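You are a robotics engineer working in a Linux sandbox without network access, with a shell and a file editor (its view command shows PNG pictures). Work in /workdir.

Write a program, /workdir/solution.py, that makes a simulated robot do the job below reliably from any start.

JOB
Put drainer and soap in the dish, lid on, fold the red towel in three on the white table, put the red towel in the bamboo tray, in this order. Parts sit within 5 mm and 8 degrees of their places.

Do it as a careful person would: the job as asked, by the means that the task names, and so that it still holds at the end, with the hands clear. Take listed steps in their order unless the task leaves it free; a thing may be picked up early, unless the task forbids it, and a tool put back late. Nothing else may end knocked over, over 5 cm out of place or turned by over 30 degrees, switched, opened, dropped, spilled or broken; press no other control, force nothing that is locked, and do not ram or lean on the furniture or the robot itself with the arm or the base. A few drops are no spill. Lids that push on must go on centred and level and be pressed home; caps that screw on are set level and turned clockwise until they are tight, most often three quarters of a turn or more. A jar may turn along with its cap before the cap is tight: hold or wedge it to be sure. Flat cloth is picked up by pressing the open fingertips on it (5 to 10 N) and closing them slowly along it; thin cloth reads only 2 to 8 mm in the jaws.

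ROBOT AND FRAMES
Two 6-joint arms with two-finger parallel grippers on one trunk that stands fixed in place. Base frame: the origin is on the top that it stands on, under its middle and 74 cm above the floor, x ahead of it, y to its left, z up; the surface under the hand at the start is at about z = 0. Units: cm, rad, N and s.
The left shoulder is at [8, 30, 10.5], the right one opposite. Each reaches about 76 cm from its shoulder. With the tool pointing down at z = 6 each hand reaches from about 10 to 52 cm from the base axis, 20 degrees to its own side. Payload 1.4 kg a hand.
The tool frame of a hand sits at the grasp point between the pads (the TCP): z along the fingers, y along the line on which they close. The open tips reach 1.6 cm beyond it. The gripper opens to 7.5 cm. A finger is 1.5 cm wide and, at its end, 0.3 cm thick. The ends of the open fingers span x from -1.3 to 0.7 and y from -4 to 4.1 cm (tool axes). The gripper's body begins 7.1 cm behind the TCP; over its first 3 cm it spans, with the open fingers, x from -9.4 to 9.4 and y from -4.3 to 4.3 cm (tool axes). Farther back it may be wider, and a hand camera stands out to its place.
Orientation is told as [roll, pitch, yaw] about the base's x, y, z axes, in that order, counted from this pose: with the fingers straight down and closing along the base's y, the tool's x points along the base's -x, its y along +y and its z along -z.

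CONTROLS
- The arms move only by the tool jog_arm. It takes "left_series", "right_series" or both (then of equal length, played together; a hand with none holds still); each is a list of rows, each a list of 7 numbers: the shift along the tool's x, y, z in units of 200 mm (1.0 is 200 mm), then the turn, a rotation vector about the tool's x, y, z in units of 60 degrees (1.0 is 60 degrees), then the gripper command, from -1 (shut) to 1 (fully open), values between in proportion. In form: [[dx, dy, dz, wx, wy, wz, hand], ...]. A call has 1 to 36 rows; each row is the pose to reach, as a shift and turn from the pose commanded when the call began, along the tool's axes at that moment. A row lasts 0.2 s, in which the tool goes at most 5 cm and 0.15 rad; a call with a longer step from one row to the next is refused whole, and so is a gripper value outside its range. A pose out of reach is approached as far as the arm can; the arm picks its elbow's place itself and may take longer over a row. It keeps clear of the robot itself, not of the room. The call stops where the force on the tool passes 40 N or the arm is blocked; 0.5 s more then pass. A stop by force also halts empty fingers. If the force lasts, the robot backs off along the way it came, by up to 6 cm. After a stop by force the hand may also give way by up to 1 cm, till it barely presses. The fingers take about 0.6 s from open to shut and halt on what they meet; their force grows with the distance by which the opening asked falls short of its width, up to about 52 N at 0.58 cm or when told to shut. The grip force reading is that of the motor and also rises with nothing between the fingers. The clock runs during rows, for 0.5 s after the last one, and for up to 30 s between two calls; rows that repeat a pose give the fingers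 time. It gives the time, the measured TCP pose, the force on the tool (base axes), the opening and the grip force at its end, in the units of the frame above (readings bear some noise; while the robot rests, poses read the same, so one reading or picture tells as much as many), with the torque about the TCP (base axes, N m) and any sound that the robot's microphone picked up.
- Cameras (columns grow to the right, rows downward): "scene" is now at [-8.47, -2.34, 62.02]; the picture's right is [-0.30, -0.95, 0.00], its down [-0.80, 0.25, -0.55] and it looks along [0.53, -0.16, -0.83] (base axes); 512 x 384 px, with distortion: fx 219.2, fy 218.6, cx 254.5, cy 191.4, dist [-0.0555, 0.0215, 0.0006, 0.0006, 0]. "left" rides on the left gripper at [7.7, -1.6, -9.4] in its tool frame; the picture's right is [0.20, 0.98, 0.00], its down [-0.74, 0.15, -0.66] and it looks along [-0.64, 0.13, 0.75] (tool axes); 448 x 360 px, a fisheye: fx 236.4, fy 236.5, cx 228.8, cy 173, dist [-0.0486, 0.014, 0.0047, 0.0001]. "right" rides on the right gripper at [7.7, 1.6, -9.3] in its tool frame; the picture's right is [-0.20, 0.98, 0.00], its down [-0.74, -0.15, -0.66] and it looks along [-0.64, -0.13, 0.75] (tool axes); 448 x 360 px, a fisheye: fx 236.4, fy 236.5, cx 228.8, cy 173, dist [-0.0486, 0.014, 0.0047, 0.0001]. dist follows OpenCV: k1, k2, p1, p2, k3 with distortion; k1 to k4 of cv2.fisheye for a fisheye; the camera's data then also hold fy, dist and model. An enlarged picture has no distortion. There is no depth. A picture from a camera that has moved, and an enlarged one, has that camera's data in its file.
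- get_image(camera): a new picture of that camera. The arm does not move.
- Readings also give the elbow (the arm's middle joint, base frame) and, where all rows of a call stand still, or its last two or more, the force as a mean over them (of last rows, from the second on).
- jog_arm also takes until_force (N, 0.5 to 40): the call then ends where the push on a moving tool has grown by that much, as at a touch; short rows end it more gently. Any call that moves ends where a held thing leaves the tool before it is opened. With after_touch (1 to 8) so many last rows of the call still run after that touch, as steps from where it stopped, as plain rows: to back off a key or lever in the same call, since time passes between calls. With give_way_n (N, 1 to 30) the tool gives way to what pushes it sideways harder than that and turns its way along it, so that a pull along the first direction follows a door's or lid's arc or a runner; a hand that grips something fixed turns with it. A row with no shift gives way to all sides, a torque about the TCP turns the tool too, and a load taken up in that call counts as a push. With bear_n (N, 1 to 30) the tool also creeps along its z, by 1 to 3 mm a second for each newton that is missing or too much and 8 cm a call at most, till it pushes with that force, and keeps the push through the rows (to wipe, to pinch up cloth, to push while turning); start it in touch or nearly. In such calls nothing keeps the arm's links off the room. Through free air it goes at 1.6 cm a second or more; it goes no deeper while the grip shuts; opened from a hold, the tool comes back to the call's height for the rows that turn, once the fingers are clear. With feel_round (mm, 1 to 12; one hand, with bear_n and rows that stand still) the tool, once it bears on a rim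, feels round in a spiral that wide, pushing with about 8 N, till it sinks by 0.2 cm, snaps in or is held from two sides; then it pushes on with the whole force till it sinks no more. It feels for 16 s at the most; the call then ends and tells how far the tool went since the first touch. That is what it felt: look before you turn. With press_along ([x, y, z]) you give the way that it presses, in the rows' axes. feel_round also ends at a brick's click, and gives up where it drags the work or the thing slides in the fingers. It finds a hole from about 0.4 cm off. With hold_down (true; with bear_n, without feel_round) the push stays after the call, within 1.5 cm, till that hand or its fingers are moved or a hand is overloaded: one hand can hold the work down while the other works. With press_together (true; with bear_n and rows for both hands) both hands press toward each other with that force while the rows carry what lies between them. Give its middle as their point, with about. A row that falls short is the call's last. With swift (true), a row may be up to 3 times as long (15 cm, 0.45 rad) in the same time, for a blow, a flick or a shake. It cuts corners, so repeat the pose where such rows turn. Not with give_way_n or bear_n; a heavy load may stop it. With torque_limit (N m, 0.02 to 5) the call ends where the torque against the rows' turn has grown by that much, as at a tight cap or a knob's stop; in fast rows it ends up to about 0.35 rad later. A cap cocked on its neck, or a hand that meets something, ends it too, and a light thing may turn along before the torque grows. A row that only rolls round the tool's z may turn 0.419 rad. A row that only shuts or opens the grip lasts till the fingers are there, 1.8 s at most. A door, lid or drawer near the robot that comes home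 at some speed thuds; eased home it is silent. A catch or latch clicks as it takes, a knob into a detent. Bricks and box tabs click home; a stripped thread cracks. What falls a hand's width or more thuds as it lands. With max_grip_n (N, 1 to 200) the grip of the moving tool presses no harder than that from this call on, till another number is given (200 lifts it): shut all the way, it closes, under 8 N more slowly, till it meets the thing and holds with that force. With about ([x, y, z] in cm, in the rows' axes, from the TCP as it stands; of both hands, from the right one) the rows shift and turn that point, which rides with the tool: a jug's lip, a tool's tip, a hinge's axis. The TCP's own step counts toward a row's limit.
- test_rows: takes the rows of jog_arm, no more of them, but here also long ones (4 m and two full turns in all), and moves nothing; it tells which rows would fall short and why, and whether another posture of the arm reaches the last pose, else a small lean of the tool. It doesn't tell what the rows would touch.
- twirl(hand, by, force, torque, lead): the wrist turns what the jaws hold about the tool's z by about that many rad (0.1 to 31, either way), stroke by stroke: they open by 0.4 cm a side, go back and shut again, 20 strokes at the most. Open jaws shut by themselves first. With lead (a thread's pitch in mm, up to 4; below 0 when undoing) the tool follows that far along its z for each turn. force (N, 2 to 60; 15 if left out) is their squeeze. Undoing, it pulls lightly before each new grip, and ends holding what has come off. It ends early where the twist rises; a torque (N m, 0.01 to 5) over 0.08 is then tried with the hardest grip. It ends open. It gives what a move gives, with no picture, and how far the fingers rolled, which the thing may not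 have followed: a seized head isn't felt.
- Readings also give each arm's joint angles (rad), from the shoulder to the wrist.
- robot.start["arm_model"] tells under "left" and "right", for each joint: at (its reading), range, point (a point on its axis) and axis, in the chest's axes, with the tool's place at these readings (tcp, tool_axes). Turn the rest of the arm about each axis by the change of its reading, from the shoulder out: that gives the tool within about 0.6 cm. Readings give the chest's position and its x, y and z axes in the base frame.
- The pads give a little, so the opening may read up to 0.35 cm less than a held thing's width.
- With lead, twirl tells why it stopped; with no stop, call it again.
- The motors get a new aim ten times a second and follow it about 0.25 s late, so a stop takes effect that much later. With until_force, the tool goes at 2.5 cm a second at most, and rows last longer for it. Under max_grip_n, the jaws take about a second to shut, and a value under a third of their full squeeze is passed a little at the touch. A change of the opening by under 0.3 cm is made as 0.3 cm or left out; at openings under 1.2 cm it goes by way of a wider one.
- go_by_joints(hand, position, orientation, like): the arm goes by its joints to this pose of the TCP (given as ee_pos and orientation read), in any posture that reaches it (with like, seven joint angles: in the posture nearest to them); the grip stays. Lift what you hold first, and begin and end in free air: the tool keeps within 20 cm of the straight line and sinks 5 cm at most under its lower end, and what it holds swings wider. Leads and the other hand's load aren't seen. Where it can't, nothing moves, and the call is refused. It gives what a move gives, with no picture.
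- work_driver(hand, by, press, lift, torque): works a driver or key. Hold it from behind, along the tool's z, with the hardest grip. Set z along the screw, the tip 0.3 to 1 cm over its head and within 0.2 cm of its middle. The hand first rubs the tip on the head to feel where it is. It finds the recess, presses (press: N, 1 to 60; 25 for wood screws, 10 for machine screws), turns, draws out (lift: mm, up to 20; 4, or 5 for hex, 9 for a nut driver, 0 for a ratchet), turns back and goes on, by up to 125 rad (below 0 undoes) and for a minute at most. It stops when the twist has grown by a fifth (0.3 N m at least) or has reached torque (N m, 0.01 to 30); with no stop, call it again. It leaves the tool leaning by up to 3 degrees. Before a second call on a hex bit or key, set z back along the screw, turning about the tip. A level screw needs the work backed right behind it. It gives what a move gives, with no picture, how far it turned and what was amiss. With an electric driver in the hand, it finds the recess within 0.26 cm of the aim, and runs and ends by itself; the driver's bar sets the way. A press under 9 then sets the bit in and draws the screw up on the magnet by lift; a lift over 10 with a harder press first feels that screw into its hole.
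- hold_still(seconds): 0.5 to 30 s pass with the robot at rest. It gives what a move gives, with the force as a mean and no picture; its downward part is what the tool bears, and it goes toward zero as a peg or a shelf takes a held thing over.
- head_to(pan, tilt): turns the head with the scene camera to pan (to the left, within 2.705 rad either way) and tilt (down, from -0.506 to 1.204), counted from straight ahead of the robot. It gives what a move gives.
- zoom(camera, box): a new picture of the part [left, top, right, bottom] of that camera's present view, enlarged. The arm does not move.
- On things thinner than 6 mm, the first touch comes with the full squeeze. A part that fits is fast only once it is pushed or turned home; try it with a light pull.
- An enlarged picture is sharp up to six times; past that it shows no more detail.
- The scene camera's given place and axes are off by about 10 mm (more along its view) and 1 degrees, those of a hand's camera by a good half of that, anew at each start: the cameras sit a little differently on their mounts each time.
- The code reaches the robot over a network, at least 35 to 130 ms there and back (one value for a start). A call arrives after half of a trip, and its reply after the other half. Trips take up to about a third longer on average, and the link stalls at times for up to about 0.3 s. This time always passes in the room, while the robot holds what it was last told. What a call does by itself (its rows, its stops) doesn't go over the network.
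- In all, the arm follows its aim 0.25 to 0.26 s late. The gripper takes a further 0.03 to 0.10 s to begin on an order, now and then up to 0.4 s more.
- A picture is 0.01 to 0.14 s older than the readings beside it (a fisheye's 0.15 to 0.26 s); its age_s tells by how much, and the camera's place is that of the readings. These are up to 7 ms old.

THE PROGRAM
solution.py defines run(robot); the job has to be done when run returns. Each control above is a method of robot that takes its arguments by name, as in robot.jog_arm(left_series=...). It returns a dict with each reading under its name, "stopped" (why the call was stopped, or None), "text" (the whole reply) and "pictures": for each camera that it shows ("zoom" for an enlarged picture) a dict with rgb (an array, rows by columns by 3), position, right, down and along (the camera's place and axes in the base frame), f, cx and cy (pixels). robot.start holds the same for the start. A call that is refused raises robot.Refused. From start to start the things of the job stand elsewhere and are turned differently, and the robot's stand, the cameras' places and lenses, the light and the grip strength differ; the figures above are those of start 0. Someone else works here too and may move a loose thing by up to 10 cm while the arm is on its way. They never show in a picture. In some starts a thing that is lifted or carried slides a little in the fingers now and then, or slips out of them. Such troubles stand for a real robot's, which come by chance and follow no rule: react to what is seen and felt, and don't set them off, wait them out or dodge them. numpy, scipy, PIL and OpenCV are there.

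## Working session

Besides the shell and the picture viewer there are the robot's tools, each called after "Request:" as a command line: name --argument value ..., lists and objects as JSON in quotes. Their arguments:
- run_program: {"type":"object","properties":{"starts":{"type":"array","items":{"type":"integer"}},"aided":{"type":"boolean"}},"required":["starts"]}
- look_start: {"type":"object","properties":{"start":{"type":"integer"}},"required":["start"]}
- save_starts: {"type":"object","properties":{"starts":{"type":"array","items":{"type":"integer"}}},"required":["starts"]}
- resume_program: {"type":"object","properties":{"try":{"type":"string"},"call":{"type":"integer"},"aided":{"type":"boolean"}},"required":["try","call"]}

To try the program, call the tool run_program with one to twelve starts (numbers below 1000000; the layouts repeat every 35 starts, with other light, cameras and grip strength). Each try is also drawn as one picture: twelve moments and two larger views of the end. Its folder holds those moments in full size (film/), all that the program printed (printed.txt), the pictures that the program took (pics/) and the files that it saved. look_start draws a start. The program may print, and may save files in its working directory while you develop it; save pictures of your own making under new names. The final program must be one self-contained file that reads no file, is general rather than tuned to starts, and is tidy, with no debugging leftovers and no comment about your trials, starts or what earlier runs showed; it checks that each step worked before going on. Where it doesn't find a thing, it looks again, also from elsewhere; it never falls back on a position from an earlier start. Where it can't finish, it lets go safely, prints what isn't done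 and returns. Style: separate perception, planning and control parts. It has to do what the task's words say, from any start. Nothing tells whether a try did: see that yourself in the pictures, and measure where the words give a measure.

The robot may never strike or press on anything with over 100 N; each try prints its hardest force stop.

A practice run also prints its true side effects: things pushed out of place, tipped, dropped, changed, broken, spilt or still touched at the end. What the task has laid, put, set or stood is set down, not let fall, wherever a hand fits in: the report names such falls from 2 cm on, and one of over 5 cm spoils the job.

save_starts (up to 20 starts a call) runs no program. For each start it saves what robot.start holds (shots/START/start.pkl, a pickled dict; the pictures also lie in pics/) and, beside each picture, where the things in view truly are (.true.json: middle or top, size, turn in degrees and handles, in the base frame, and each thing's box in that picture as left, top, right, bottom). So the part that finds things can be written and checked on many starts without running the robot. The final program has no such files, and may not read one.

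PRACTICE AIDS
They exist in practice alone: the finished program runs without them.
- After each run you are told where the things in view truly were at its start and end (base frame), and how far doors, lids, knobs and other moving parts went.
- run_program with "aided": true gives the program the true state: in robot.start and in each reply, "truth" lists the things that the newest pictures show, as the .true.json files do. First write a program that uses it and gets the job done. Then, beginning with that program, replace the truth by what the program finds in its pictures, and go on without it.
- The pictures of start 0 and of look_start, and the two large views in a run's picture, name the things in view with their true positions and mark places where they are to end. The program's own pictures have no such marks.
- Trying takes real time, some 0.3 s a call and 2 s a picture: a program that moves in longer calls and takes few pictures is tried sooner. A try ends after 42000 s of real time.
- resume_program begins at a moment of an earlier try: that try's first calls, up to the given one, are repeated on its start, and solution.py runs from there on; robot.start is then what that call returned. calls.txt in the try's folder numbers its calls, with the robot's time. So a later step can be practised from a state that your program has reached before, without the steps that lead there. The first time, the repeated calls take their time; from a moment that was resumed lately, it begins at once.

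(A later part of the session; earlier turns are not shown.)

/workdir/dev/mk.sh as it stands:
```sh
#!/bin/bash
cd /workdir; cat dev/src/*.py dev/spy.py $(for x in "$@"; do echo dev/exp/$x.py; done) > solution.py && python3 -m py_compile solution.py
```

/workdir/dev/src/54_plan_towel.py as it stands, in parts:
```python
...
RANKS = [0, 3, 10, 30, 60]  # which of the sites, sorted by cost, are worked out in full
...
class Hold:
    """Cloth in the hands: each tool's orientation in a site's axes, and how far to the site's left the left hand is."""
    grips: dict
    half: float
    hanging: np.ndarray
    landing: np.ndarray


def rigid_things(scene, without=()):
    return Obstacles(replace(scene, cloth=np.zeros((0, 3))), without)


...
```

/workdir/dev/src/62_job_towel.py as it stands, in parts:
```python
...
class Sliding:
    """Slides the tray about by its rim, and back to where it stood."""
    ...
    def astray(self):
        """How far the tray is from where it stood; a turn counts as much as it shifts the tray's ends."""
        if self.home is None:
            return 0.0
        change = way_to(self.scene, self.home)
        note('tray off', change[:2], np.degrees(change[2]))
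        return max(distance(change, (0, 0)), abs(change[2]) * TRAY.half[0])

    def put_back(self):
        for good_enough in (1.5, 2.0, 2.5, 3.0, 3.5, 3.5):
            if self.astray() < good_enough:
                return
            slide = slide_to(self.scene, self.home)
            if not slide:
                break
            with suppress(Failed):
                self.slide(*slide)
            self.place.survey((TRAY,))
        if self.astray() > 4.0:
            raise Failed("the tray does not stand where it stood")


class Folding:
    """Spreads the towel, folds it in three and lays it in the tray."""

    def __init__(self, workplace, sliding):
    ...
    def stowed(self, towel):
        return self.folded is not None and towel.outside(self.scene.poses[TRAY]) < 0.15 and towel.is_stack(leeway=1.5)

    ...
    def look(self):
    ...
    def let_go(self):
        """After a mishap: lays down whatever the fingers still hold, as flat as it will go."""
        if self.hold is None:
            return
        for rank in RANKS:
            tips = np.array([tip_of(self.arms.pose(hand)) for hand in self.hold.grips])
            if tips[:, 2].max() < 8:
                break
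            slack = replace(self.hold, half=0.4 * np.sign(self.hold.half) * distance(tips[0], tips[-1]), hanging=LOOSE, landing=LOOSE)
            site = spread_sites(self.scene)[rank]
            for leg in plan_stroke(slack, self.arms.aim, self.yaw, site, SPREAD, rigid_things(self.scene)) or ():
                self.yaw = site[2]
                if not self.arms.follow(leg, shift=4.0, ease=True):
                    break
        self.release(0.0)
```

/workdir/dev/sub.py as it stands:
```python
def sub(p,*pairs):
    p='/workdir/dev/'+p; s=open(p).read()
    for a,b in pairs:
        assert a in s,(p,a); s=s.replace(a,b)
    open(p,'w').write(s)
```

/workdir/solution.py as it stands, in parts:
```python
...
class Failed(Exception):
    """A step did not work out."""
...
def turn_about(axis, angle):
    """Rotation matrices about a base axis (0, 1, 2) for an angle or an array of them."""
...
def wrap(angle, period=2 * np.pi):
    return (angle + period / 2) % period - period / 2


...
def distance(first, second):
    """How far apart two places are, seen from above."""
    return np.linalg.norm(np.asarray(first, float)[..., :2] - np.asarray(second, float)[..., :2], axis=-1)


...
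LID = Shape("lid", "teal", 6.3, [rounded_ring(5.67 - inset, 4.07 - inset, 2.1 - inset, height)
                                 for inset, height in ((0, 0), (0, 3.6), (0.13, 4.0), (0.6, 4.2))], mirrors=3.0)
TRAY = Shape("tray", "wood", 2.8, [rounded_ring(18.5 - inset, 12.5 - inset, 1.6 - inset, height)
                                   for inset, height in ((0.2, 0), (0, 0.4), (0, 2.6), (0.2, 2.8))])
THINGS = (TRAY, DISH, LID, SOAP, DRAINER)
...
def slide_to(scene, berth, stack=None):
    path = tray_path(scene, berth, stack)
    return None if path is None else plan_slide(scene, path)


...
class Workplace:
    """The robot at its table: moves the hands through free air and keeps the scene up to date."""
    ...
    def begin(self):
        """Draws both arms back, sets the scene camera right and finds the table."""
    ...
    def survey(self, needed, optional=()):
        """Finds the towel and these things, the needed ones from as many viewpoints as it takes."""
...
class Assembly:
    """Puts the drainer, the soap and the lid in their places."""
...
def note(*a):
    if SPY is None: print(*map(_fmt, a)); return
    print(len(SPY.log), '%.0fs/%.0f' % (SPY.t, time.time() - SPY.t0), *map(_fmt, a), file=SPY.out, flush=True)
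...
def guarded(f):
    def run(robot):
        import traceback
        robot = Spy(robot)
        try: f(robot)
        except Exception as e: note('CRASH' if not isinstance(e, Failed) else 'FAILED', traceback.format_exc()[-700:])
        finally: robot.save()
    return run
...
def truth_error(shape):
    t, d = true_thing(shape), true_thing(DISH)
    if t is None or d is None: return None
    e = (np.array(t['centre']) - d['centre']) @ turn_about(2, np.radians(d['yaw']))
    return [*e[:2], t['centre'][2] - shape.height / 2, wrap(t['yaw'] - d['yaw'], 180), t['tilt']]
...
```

```bash
cd /workdir/dev && cat src/44_scene.py; sed -n 1,187p src/42_things.py
```

```text
# ======================================================================================================================
# Perception: the scene
# ======================================================================================================================

ALL_TURNS = np.radians(np.arange(0, 180, 10))
IN_AIR = np.array([1.5, 1.5, 1.0, 0.05, 0.05, 0.1])
ASKEW = np.array([1.5, 1.5, 1.0, 0.13, 0.13, 0.15])
FIRST_SIGHT = np.array([1.5, 1.5, 0.45, 0.03, 0.03, 0.1])
NEXT_SIGHT = np.array([1.0, 1.0, 0.15, 0.02, 0.02, 0.05])
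REVISITED = np.array([0.6, 0.6, 0.12, 0.008, 0.008, 0.03])
IN_HAND = np.array([0.5, 0.5, 0.4, 0.04, 0.04, 0.05])


@dataclass
class Scene:
    """What is known of the table top: the things' poses, other tall things, and points of the towel with its height."""
    table: tuple
    poses: dict = field(default_factory=dict)
    clutter: list = field(default_factory=list)
    cloth: np.ndarray = field(default_factory=lambda: np.zeros((0, 3)))

    def rest_height(self, shape, xy):
        return SEAT[shape] if shape in SEAT and DISH in self.poses and self.within_rim(xy) else 0.0

    def seat(self, shape):
        """Where a part belongs."""
        return raised(self.poses[DISH], SEAT[shape])

    def seat_error(self, shape):
        """How a part is off its place: in x, in y and in its turn."""
        pose, seat = self.poses[shape], self.seat(shape)
        return np.append((pose[0] - seat[0])[:2], wrap(yaw_of(pose) - yaw_of(seat), np.pi))

    def within_rim(self, xy):
        return np.all(np.abs(placed(at_height(xy, 0.0), inverted(self.poses[DISH]))[:2]) < DISH.half - 1.2)

    def in_dish(self, shape):
        return self.within_rim(self.poses[shape][0])

    def on_dish(self, shape):
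        """Whether any of the part lies over the dish."""
        points = placed(0.9 * shape.points, compose(inverted(self.poses[DISH]), self.poses[shape]))
        return np.all(np.abs(points[:, :2]) < DISH.half - 0.5, 1).any()


def confusing(view, shape, poses):
    """The part of a picture in which other things cover this one's outline or blend with it."""
    mask = np.zeros(view.rgb.shape[:2], bool)
    for other, pose in poses.items():
        above = shape in poses and pose[0][2] + other.height > poses[shape][0][2] + shape.height + 0.2
        if other is not shape and (above or other.material == shape.material) and view.sees(pose[0], -200):
            mask |= silhouette(view, other, pose, 0.25)
    return mask


def around(pose, shape, margin):
    return placed(shape.points * (1 + margin / np.append(shape.half, shape.height)), pose)


def fit_on_table(view, shape, pose, scene, reach, turns):
    hidden = confusing(view, shape, {**scene.poses, shape: pose})
    pose, _ = search_outline(view, shape, pose, reach, turns, hidden)
    pose = standing(pose[0], yaw_of(pose), scene.rest_height(shape, pose[0]))
    reaches = (2.0, 1.0, 0.6) if shape is TRAY else (0.9, 0.5, 0.3, 0.25)
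    pose, agrees, visible = fit_outline(view, shape, pose, ON_TABLE, hidden, reaches)
    return standing(pose[0], yaw_of(pose), pose[0][2]), agrees * min(visible / 0.2, 1)


def find_thing(eyes, camera, whole, shape, scene):
    """Looks for a thing where it was last seen, then wherever its colour shows. Gives its pose, or None."""
    sure, best = 0.88 if shape.material == "teal" else 0.7, (None, 0.5)
    if shape in scene.poses:
        last = scene.poses[shape]
        last = standing(last[0], yaw_of(last), scene.rest_height(shape, last[0]))
        view = eyes.enlarge(camera, whole, around(last, shape, 2.5))
        best = max(best, fit_on_table(view, shape, last, scene, 1.0, (-0.12, 0.0, 0.12)), key=lambda fit: fit[1])
    others = {other: pose for other, pose in scene.poses.items() if other.material == shape.material}
    size = 16 if shape is TRAY else 5
    for xy in patches(whole, scene.table, shape.material, size, 1.0, confusing(whole, shape, others))[:4]:
        if best[1] > sure:
            break
        view = eyes.enlarge(camera, whole, at_height(square_grid(xy, shape.half[0] + 5, 2), 1.0))
        near_dish = shape in SEAT and DISH in scene.poses and distance(xy, scene.poses[DISH][0]) < 7
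        fits = [fit_on_table(view, shape, standing(xy, 0.0, height), scene, 0.25 * size + 2.5, ALL_TURNS)
                for height in ((0.0, SEAT[shape]) if near_dish else (0.0,))]
        best = max(best, *fits, key=lambda fit: fit[1])
    note('found', shape.name, best[1], best[0] and best[0][0])
    return best[0]


def find_clutter(view, scene):
    """Places of greenish things other than the dish and its lid."""
    known = [pose[0] for shape, pose in scene.poses.items() if shape.material == "teal"]
    return [xy for xy in patches(view, scene.table, "leaf", 5, 6.0) if all(distance(xy, place) > 11 for place in known)]


def cloth_points(view, table):
    """Points that cover the towel, with a guess at its height: low near its outline, higher within."""
    grid, strength = square_grid((35, 10), 75, 1.0), colour_strength(view.rgb, "red")
    levels = np.array([sample(strength, view.project(at_height(grid, z))) > 0.5 for z in np.arange(0.3, 6, 1.0)])
    red = ndimage.binary_opening(levels[0] & view.sees(at_height(grid, 0)) & (table_margin(table, grid) > -8))
    height = np.minimum(1.2 * ndimage.distance_transform_edt(red), np.cumprod(levels, 0).sum(0))
    return at_height(grid, height)[::2, ::2][red[::2, ::2]]


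def fit_by_hand(view, shape, poses, reach, spread=IN_AIR, sure=0.5):
    """The pose of a thing in a hand's picture, as the arm's readings place it.

    It is searched for within `reach` of where it is expected. With no reach, a thing that hardly shows is taken to be
    there.
    """
    hidden = confusing(view, shape, poses) | ndimage.binary_dilation(colour_mask(view.rgb, "red"), iterations=3)
    pose = search_outline(view, shape, poses[shape], reach, (-0.1, 0.0, 0.1), hidden)[0] if reach else poses[shape]
    pose, agrees, visible = fit_outline(view, shape, pose, spread, hidden, (0.9, 0.5, 0.3, 0.25))
    note('fit', shape.name, agrees, visible, pose[0] - poses[shape][0], np.degrees(rotation_vector(pose[1] @ poses[shape][1].T)))
    keep_fit(view, shape, pose, hidden)
    if visible < 0.16 and not reach:
        return poses[shape]
    if visible < 0.16 or agrees < (sure if reach else 0.3):
        raise Failed(f"the {shape.name} is not where it should be")
    return pose


def find_rim(view, tray, spot, reach=3.0):
    """The shift across the tray's rim by which a hand's picture shows it off; `spot` is on it, in the tray's frame."""
    outward = np.sign(spot[:2]) * np.eye(2)[np.argmin(TRAY.half - np.abs(spot[:2]))]
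    edge = placed(at_height(np.where(outward, outward * TRAY.half, spot[:2]), 0.0), tray)
    outward = tray[1] @ at_height(outward, 0.0)
    ahead, across = np.meshgrid(np.arange(-reach, reach, 0.1), np.arange(-3, 3.1, 0.25))
    points = at_height(at_site(np.append(edge[:2], heading(outward)), ahead, across), TRAY.height)
    red, green, blue = np.moveaxis(sample(view.rgb, view.project(points)), -1, 0)
    wood = ahead[0, ((blue < 0.68 * red - 0.04) & (green > 0.25 * red + 0.75 * blue)).mean(0) > 0.5]
    note('rim at', len(wood) and wood[-1])
    if len(wood) < 5 or wood[-1] > reach - 0.5:
        raise Failed("the tray is not where it should be")
    return wood[-1] * outward


def seating_error(view, shape, dish):
    """How a hand's picture shows a part to be off its place in x, in y and in its turn; None if it is not down."""
    part = fit_by_hand(view, shape, {DISH: dish, shape: compose(dish, standing((0, 0), 0.0, SEAT[shape]))}, 0.0, IN_HAND)
    dish = fit_by_hand(view, DISH, {DISH: dish, shape: part}, 0.0, REVISITED)
    offset, rot = compose(inverted(dish), part)
    note('SITS', shape.name, offset, np.degrees(np.arccos(rot[2, 2])), 'true', truth_error(shape))
    if (offset[2] - SEAT[shape]) / 0.5 + np.arccos(rot[2, 2]) / 0.09 > (1.2 if shape is LID else 3.0):
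        return None
    return np.append((turn_about(2, yaw_of(dish)) @ offset)[:2], wrap(heading(rot[:, 0]), np.pi))
# ======================================================================================================================
# Perception: rigid things
# ======================================================================================================================

def rounded_ring(half_length, half_width, radius, height):
    angles = np.radians(np.arange(0, 91, 15)[None] + np.arange(0, 360, 90)[:, None])
    corners = np.array([[1, 1], [-1, 1], [-1, -1], [1, -1]]) * (half_length - radius, half_width - radius)
    return at_height((corners[:, None] + radius * direction(angles)).reshape(-1, 2), height)


def bulged_ring(half_length, half_width, power, height):
    rays = direction(np.radians(np.arange(0, 360, 7.5)))
    return at_height(rays / np.linalg.norm(rays, power, axis=1, keepdims=True) * (half_length, half_width), height)


class Shape:
    """A thing as the convex hull of some rings. Its origin is the middle of its foot, and x runs along its length.

    Below `mirrors` its sides show the table rather than their own colour.
    """

    def __init__(self, name, material, height, rings, mirrors=-1.0):
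        self.name, self.material, self.height, self.mirrors = name, material, height, mirrors
        self.points = np.concatenate(rings)
        self.half = self.points[:, :2].max(0)


DISH = Shape("dish", "teal", 1.3, [bulged_ring(6.17, 4.56, 4.9, 0.1), bulged_ring(6.2, 4.59, 4.9, 0.3),
                                   rounded_ring(5.05, 3.45, 1.65, 1.2)])
DRAINER = Shape("drainer", "wood", 1.3, [rounded_ring(4.2, 2.6, 0.1, height) for height in (0.55, 1.3)])
SOAP = Shape("soap", "purple", 1.9, [rounded_ring(3.1 - inset, 2.0 - inset, 0.6 - inset, height)
                                     for inset, height in ((0.3, 0.08), (0, 0.55), (0, 1.35), (0.3, 1.82))])
LID = Shape("lid", "teal", 6.3, [rounded_ring(5.67 - inset, 4.07 - inset, 2.1 - inset, height)
                                 for inset, height in ((0, 0), (0, 3.6), (0.13, 4.0), (0.6, 4.2))], mirrors=3.0)
TRAY = Shape("tray", "wood", 2.8, [rounded_ring(18.5 - inset, 12.5 - inset, 1.6 - inset, height)
                                   for inset, height in ((0.2, 0), (0, 0.4), (0, 2.6), (0.2, 2.8))])
THINGS = (TRAY, DISH, LID, SOAP, DRAINER)
TABLE_HALF = np.array([69.0, 35.0])
SEAT = {DRAINER: 0.6, SOAP: 1.9, LID: 0.5}


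def outline(view, shape, pose, count=96):
    """Evenly spaced points of the thing's outline as this camera sees it, in the thing's own frame."""
    rays = placed(shape.points, pose) - view.position
    along = unit(rays.mean(0))
    right = unit(np.cross(view.axes[:, 1], along))
    flat = rays @ np.stack([right, np.cross(along, right)], 1) / (rays @ along)[:, None]
    hull = cv2.convexHull(flat.astype(np.float32), returnPoints=False)[:, 0]
    hull = np.append(hull, hull[0])
    length = np.append(0, np.cumsum(np.linalg.norm(np.diff(flat[hull], axis=0), axis=1)))
    marks = np.linspace(0, length[-1], count, endpoint=False)
    return np.stack([np.interp(marks, length, column) for column in shape.points[hull].T], 1)


def silhouette(view, shape, pose, margin=0.0):
    pixels = view.project(placed(outline(view, shape, pose, 48), pose))
    return hull_mask(view, [pixels], margin * scale_at(view, pose[0]))


def material_map(view, shape):
    """Where the picture shows the thing's material, with its slots filled in."""
    strength = colour_strength(view.rgb, shape.material)
    if shape is DRAINER:
        slot = int(0.45 * view.matrix[0, 0] / (view.position[2] / max(-view.axes[2, 2], 0.6))) | 1
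        strength = cv2.morphologyEx(strength, cv2.MORPH_CLOSE, cv2.getStructuringElement(cv2.MORPH_ELLIPSE, (slot + 2,) * 2))
    return strength


def edges_near(rgb, strength, hidden, pixels, reach):
    """For the points of an outline: the outward normal, the edge's place, whether there is one, and whether that is unknown.

    The edge is the steepest change of colour close to where the material ends.
    """
    outward = -normal(unit(np.roll(pixels, -1, 0) - np.roll(pixels, 1, 0)))
    along = np.linspace(-1.4, 1.4, 57) * reach
    places = pixels[:, None] + outward[:, None] * along[:, None]
    step = along[1] - along[0]
    blur = max(1.0 / step, 1.0)
    profile = sample(strength, places)
    fall = -ndimage.gaussian_filter1d(profile, blur, axis=1, order=1) * blur * 2.5
    beyond = np.maximum.accumulate(ndimage.uniform_filter1d(profile, 5, axis=1)[:, ::-1], 1)[:, ::-1]
    beyond = beyond[:, np.minimum(np.arange(57) + int(3 * blur) + 2, 56)]
    best = (fall * (1.05 - beyond) * (np.abs(along) <= reach)).argmax(1)
    change = np.linalg.norm(ndimage.gaussian_filter1d(sample(rgb, places), blur, axis=1, order=1), axis=-1)
    weight = ((change + 1e-4) * np.exp(-((along - along[best, None]) / max(2.5, step)) ** 2)) ** 6
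    edges = pixels + outward * (weight @ along / weight.sum(1))[:, None]
    inside = np.all((edges > 3) & (edges < np.array(strength.shape[::-1]) - 4), 1)
    found, within = fall[np.arange(len(pixels)), best] > 0.2, sample(rgb, pixels - 3 * outward)
    washed_out = ~found & ((within.min(-1) > 0.93) | (within.max(-1) < 0.17))
    return outward, edges, found, (sample(hidden, edges) > 0.1) | (sample(hidden, pixels) > 0.1) | ~inside | washed_out


def shifted(pose, change):
    return pose[0] + change[:3], rotation_matrix(change[3:]) @ pose[1]


ON_TABLE = np.array([5, 5, 1e-3, 1e-4, 1e-4, 1])


def fit_outline(view, shape, pose, spread=ON_TABLE, hidden=False, reaches=(1.2, 0.6, 0.3, 0.25)):
    """The pose near this one in which the outline lies on the picture's edges.

    Also gives the share of the outline's visible part that agrees, and the share of it that is visible. Glare eats
    into glazed things, so on them an edge well inside the outline counts for little.
    """
    strength, hidden = material_map(view, shape), (view.hidden | hidden).astype(np.float32)
    change, glare = np.zeros(6), 2.0 if shape.material == "teal" else 50.0
    for reach in reaches:
        now = shifted(pose, change * spread)
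        points = outline(view, shape, now)
        scale = scale_at(view, now[0])
        outward, edges, found, unknown = edges_near(view.rgb, strength, hidden, view.project(placed(points, now)),
                                                    max(reach * scale, 2.5))
        unknown |= points[:, 2] < shape.mirrors
        found, noise = found & ~unknown, max(0.03, 0.006 * shape.half[0]) * scale + 0.5

        def misses(x):
            return ((view.project(placed(points, shifted(pose, x * spread))) - edges) * outward).sum(1)

        def costs(x):
            error = misses(x)[found] / (noise + 0.25 * (reach - reaches[-1]) * scale)
            error = np.where(error > 0, glare * np.tanh(error / glare), error)
            return np.append(np.sign(error) * np.sqrt(np.log1p(error ** 2)) * 0.6, x)

        change = least_squares(costs, change, method="lm", diff_step=1e-4, xtol=1e-4).x
    agrees = found & (np.abs(misses(change)) < 2 * noise)
    return shifted(pose, change * spread), agrees.sum() / max((~unknown).sum(), 1), (~unknown).mean()


def search_outline(view, shape, pose, reach, turns=(0.0,), hidden=False):
    """The pose, slid sideways by up to `reach` and turned, whose outline best parts the material from what is round it."""
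    strength, known = material_map(view, shape), (~(view.hidden | hidden)).astype(np.float32)
    band = 0.09 * shape.half[0] + 0.1
    slides = at_height(square_grid((0, 0), reach, band * 0.8).reshape(-1, 2), 0.0)
    best = (-np.inf, pose)
    for turn in turns:
        turned = (pose[0], turn_about(2, turn) @ pose[1])
        points = outline(view, shape, turned, 40)
        pixels = view.project(placed(points, turned))
        outward = -normal(unit(np.roll(pixels, -1, 0) - np.roll(pixels, 1, 0))) * band * scale_at(view, pose[0])
        keep = points[:, 2] >= shape.mirrors
        pixels = view.project(placed(points[keep], turned) + slides[:, None])
        inner, outer = pixels - outward[keep], pixels + outward[keep]
        weight = sample(known, inner) * sample(known, outer)
        scores = ((sample(strength, inner) - sample(strength, outer)) * weight).sum(1) / (weight.sum(1) + 20)
        if scores.max() > best[0]:
            best = (scores.max(), (pose[0] + slides[scores.argmax()], turned[1]))
    return best[1], best[0]


def find_table(view):
    """The pose of the table top: the rectangle that is brighter than its surroundings all along its edge."""
    length, width = (2 * TABLE_HALF).astype(int)
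    white = np.log(view.rgb.min(-1) + 0.05)
    known = (view.rgb.max(-1) > 0.15) & ~colour_mask(view.rgb, "red") & ~colour_mask(view.rgb, "teal")
    best = (-np.inf, None)
    for yaw in np.radians(np.arange(0, 180, 1.0)):
        grid = placed(at_height(square_grid((0, 0), 120, 1.0), 0.0), standing((25, 10), yaw))
        pixels = view.project(grid)
        values, seen = sample(white, pixels), sample(known.astype(np.float32), pixels) * view.sees(grid)
        score = 0.0
        for axis, span, gap in ((0, length, width), (1, width, length)):
            rise = np.clip(np.roll(values, -1, axis) - np.roll(values, 1, axis), -0.25, 0.25)
            rise *= np.roll(seen, -1, axis) * np.roll(seen, 1, axis)
            rise = ndimage.uniform_filter1d(rise, span, 1 - axis, mode="constant") * span
            score += ndimage.shift(rise, np.eye(2)[axis] * gap / 2, order=0)
            score -= ndimage.shift(rise, -np.eye(2)[axis] * gap / 2, order=0)
        if score.max() > best[0]:
            best = (score.max(), standing(grid.reshape(-1, 3)[score.argmax()], yaw))
    return best[1]


def table_margin(table, points):
    """How far inside the table's edge the points are."""
    local = (np.asarray(points, float)[..., :2] - table[0][:2]) @ table[1][:2, :2]
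    return (TABLE_HALF - np.abs(local)).min(-1)


def patches(view, table, material, size, height, without=False):
    """The places on the table where most of a material lies within about `size`, the best first."""
    grid = at_height(square_grid((35, 10), 85, 0.5), height)
    strength = colour_strength(view.rgb, material) * ~(view.hidden | without)
    amount = sample(strength.astype(np.float32), view.project(grid)) * view.sees(grid)
    amount *= (table_margin(table, grid) > -1) & (grid[..., 0] > 2)
    amount = cv2.GaussianBlur(amount, (0, 0), size)
    peaks = (amount == ndimage.maximum_filter(amount, int(3 * size) | 1)) & (amount > 0.1)
    return grid[peaks][np.argsort(-amount[peaks])][:, :2]
```

```bash
cd /workdir/dev && python3 - <<'E'
from sub import sub
sub('src/62_job_towel.py',
 ("""        for rank in RANKS:
            tips = np.array""","""        if self.hold.half < 0:
            self.hold, self.yaw = self.hold.turned_round(), wrap(self.yaw + np.pi)
        for rank in RANKS:
            tips = np.array"""),
 ("half=0.4 * np.sign(self.hold.half) * distance","half=0.4 * distance"))
sub('src/54_plan_towel.py',("""    landing: np.ndarray
""",'''    landing: np.ndarray

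    def turned_round(self):
        """The same hold, told for a site that heads the other way."""
        return replace(self, grips={hand: turn_about(2, np.pi) @ grip for hand, grip in self.grips.items()}, half=-self.half)
'''))
open('src/70_run.py','w').write('''

# ======================================================================================================================
# The job as a whole
# ======================================================================================================================

class Job:
    """Takes the steps in their order and tells what is left undone."""

    def __init__(self, robot):
        self.place = Workplace(robot)
        self.undone = []

    def attempt(self, step, what):
        try:
            step()
        except Failed as reason:
            self.undone.append(f"{what}: {reason}")
            return False
        return True

    def run(self):
        if self.attempt(self.assemble_dish, "the soap dish, and so the towel"):
            lid = self.place.scene.poses[LID]
            self.attempt(self.put_towel_away, "the towel")
            self.attempt(partial(self.check_lid, lid), "the soap dish")
        self.attempt(self.place.park, "drawing the hands back")
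        return self.undone

    def assemble_dish(self):
        self.place.begin()
        self.place.survey(THINGS)
        Assembly(self.place).run()
        note('PARTS', [truth_error(s) for s in Assembly.ORDER])

    def put_towel_away(self):
        sliding = Sliding(self.place)
        folding = Folding(self.place, sliding)
        for _ in range(2):
            try:
                folding.run()
            finally:
                self.attempt(sliding.put_back, "putting the tray back")
            if folding.stowed(folding.look()):
                return
        raise Failed("it does not stay folded in the tray")

    def check_lid(self, seated):
        self.place.survey((LID,))
        if distance(self.place.scene.poses[LID][0], seated[0]) > 2.0:
            raise Failed("the lid has moved since it was put on")


def run(robot):
    undone = Job(robot).run()
    note('END', undone)
    print("Not done: " + "; ".join(undone) + "." if undone else "The job is done.")
''')
sub('src/62_job_towel.py',("""            if self.astray() < good_enough:
                return
            slide = slide_to(self.scene, self.home)
            if not slide:
                break
            with suppress(Failed):
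                self.slide(*slide)
            self.place.survey((TRAY,))
        if self.astray() > 4.0:
""","""            self.place.survey((TRAY,))
            slide = self.astray() > good_enough and slide_to(self.scene, self.home)
            if not slide:
                break
            with suppress(Failed):
                self.slide(*slide)
        if self.astray() > 4.0:
"""),("(1.5, 2.0, 2.5, 3.0, 3.5, 3.5):","(1.5, 2.0, 2.5, 3.0, 3.5, 3.5, np.inf):"))
open('exp/light.py','w').write('''
def keep_hands(*a): pass
def keep_scene(*a): pass
def keep_fit(*a): pass
class suppress:
    def __init__(s, k): s.k = k
    def __enter__(s): pass
    def __exit__(s, t, e, tb):
        if t and issubclass(t, s.k): note('failed', e); return True
run = guarded(run)
''')
open('final.py','w').write('''import glob,re,subprocess
text=''.join(open(f).read() for f in sorted(glob.glob('/workdir/dev/src/*.py')))
lines=[l for l in text.split('\\n') if not re.match(r'\\s*(note|keep_fit|keep_towel|keep_hands|keep_scene)\\(',l)]
for k,l in enumerate(lines):
    if l.strip()=='except Failed as reason:' and 'reason' not in lines[k+1]: lines[k]=l.replace(' as reason','')
text=re.sub(r'\\n{4,}','\\n\\n\\n','\\n'.join(lines))
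open('/workdir/solution.py','w').write(text); subprocess.run('python3 -m py_compile /workdir/solution.py',shell=True)
print(len(text.split('\\n')),'lines;',sum(len(l)>120 for l in text.split('\\n')),'over 120')
''')
E
python3 final.py; ./mk.sh light; cat fake.py | head -60
```

```text
2570 lines; 73 over 120
"""kinematic stand-in for the robot, to catch slips in the code before a real try"""
import pickle,sys,os,numpy as np,copy,time
src=open('/workdir/solution.py').read(); G={'__name__':'sol'}; exec(compile(src,'solution.py','exec'),G); globals().update({k:v for k,v in G.items() if not k.startswith('__')})
import json
class Fake:
    class Refused(Exception): pass
    def __init__(s,n):
        s.start=pickle.load(open(f'/workdir/shots/{n}/start.pkl','rb')); s.start['truth']=json.load(open(f'/workdir/shots/{n}/pics/000_scene.true.json'))['things']; s.r=dict(s.start); s.r['stopped']=None; s.r['text']=''
    def pose(s,h): return np.array(s.r[h+'_ee_pos']),Rotation.from_euler('xyz',s.r[h+'_orientation']).as_matrix()@DOWN
    def jog_arm(s,**kw):
        s.r=dict(s.r); n=0; Q={}
        for h in HANDS:
            rows=kw.get(h+'_series')
            if not rows: continue
            p0,R0=s.pose(h); assert len(rows)<=36; n=len(rows); Q[h]=[]; last=np.zeros(7)
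            for k,row in enumerate(np.array(rows)):
                assert np.linalg.norm(row[:3]-last[:3])*20<5.001; last=row
                p=p0+R0@row[:3]*20; R=R0@rotation_matrix(row[3:6]*np.pi/3); q=inverse(h,p,R); Q[h].append(q)
                if joint_room(q)<-0.03: print('SHORT',h,k,p.round(1),q.round(2))
            if 'bear_n' in kw: p=at_height(p,0.7)
            s.r[h+'_ee_pos']=p.tolist(); s.r[h+'_orientation']=Rotation.from_matrix(R@DOWN).as_euler('xyz').tolist(); s.r[h+'_joint angles']=np.insert(inverse(h,p,R),2,0).tolist(); s.r[h+'_width']=max((row[6]+1)*3.75,0.4)
        S=[arm_spheres(h,np.array(Q.get(h,[np.delete(s.r[h+'_joint angles'],2)]*n))) for h in HANDS]; g=[sphere_gap(*S).min(),own_gap(S[0]).min(),own_gap(S[1]).min()]
        if min(g)<1: print('GAP',np.round(g,1),'at',s.r['time'])
        s.r['time']+=0.2*n+0.5; return s.r
    def head_to(s,**kw): return s.r
    def get_image(s,camera):
        p=dict(s.start['pictures'][camera])
        if camera!='scene':
            p0=np.array(s.start[camera+'_ee_pos']); R0=Rotation.from_euler('xyz',s.start[camera+'_orientation']).as_matrix()@DOWN; p1,R1=s.pose(camera); M=R1@R0.T
            p['position']=p1+M@(np.array(p['position'])-p0)
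            for k in ('right','down','along'): p[k]=M@np.array(p[k])
        return dict(pictures={camera:p},text='',stopped=None)
    def zoom(s,camera,box): return dict(pictures={'zoom':s.start['pictures'][camera]},text='',stopped=None)
if __name__=='__main__':
    n=int(sys.argv[1]); d=f'/tmp/fake_start{n}'; os.makedirs(d,exist_ok=True); os.chdir(d); f=Fake(n%35)
    if len(sys.argv)>2: exec(sys.argv[2])
    G['run'](f); print(open('out.txt').read())
```

```bash
cd /workdir/dev && python3 - <<'E'
from sub import sub
sub('src/70_run.py',("""        if self.attempt(self.assemble_dish, "the soap dish, and so the towel"):""","""        if not self.attempt(self.place.begin, "the whole job"):
            return self.undone
        if self.attempt(self.assemble_dish, "the soap dish, and so the towel"):"""),("        self.place.begin()\n",""))
E
./mk.sh light && timeout 500 python3 fake.py 0 2>&1 | tail -12 | cut -c1-200
```

```text
619 125s/67 nudge drainer right 0.00 [-0.52,-2.95,0.0]
621 127s/67 fit drainer 0.00 0.99 [-2.0,-2.0,0.0] [0.0,0.0,-5.73]
621 127s/67 failed the drainer is not where it should be
628 130s/68 found dish 0.83 [35.44,-33.33,-0.0]
633 130s/69 found lid 0.79 [17.6,-15.66,0.0]
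639 130s/69 found dish 0.83 [35.44,-33.33,-0.0]
640 130s/69 found soap 0.95 [34.42,-10.45,-0.0]
642 130s/70 found drainer 0.76 [44.88,-18.06,-0.0]
645 130s/70 found drainer 0.76 [44.88,-18.06,-0.0]
645 130s/70 seat error drainer [9.44,15.26,-1.41] None [18.30,-0.28,0.05,-77.00,0]
645 130s/70 END [the soap dish, and so the towel: the drainer is not in its place]
```

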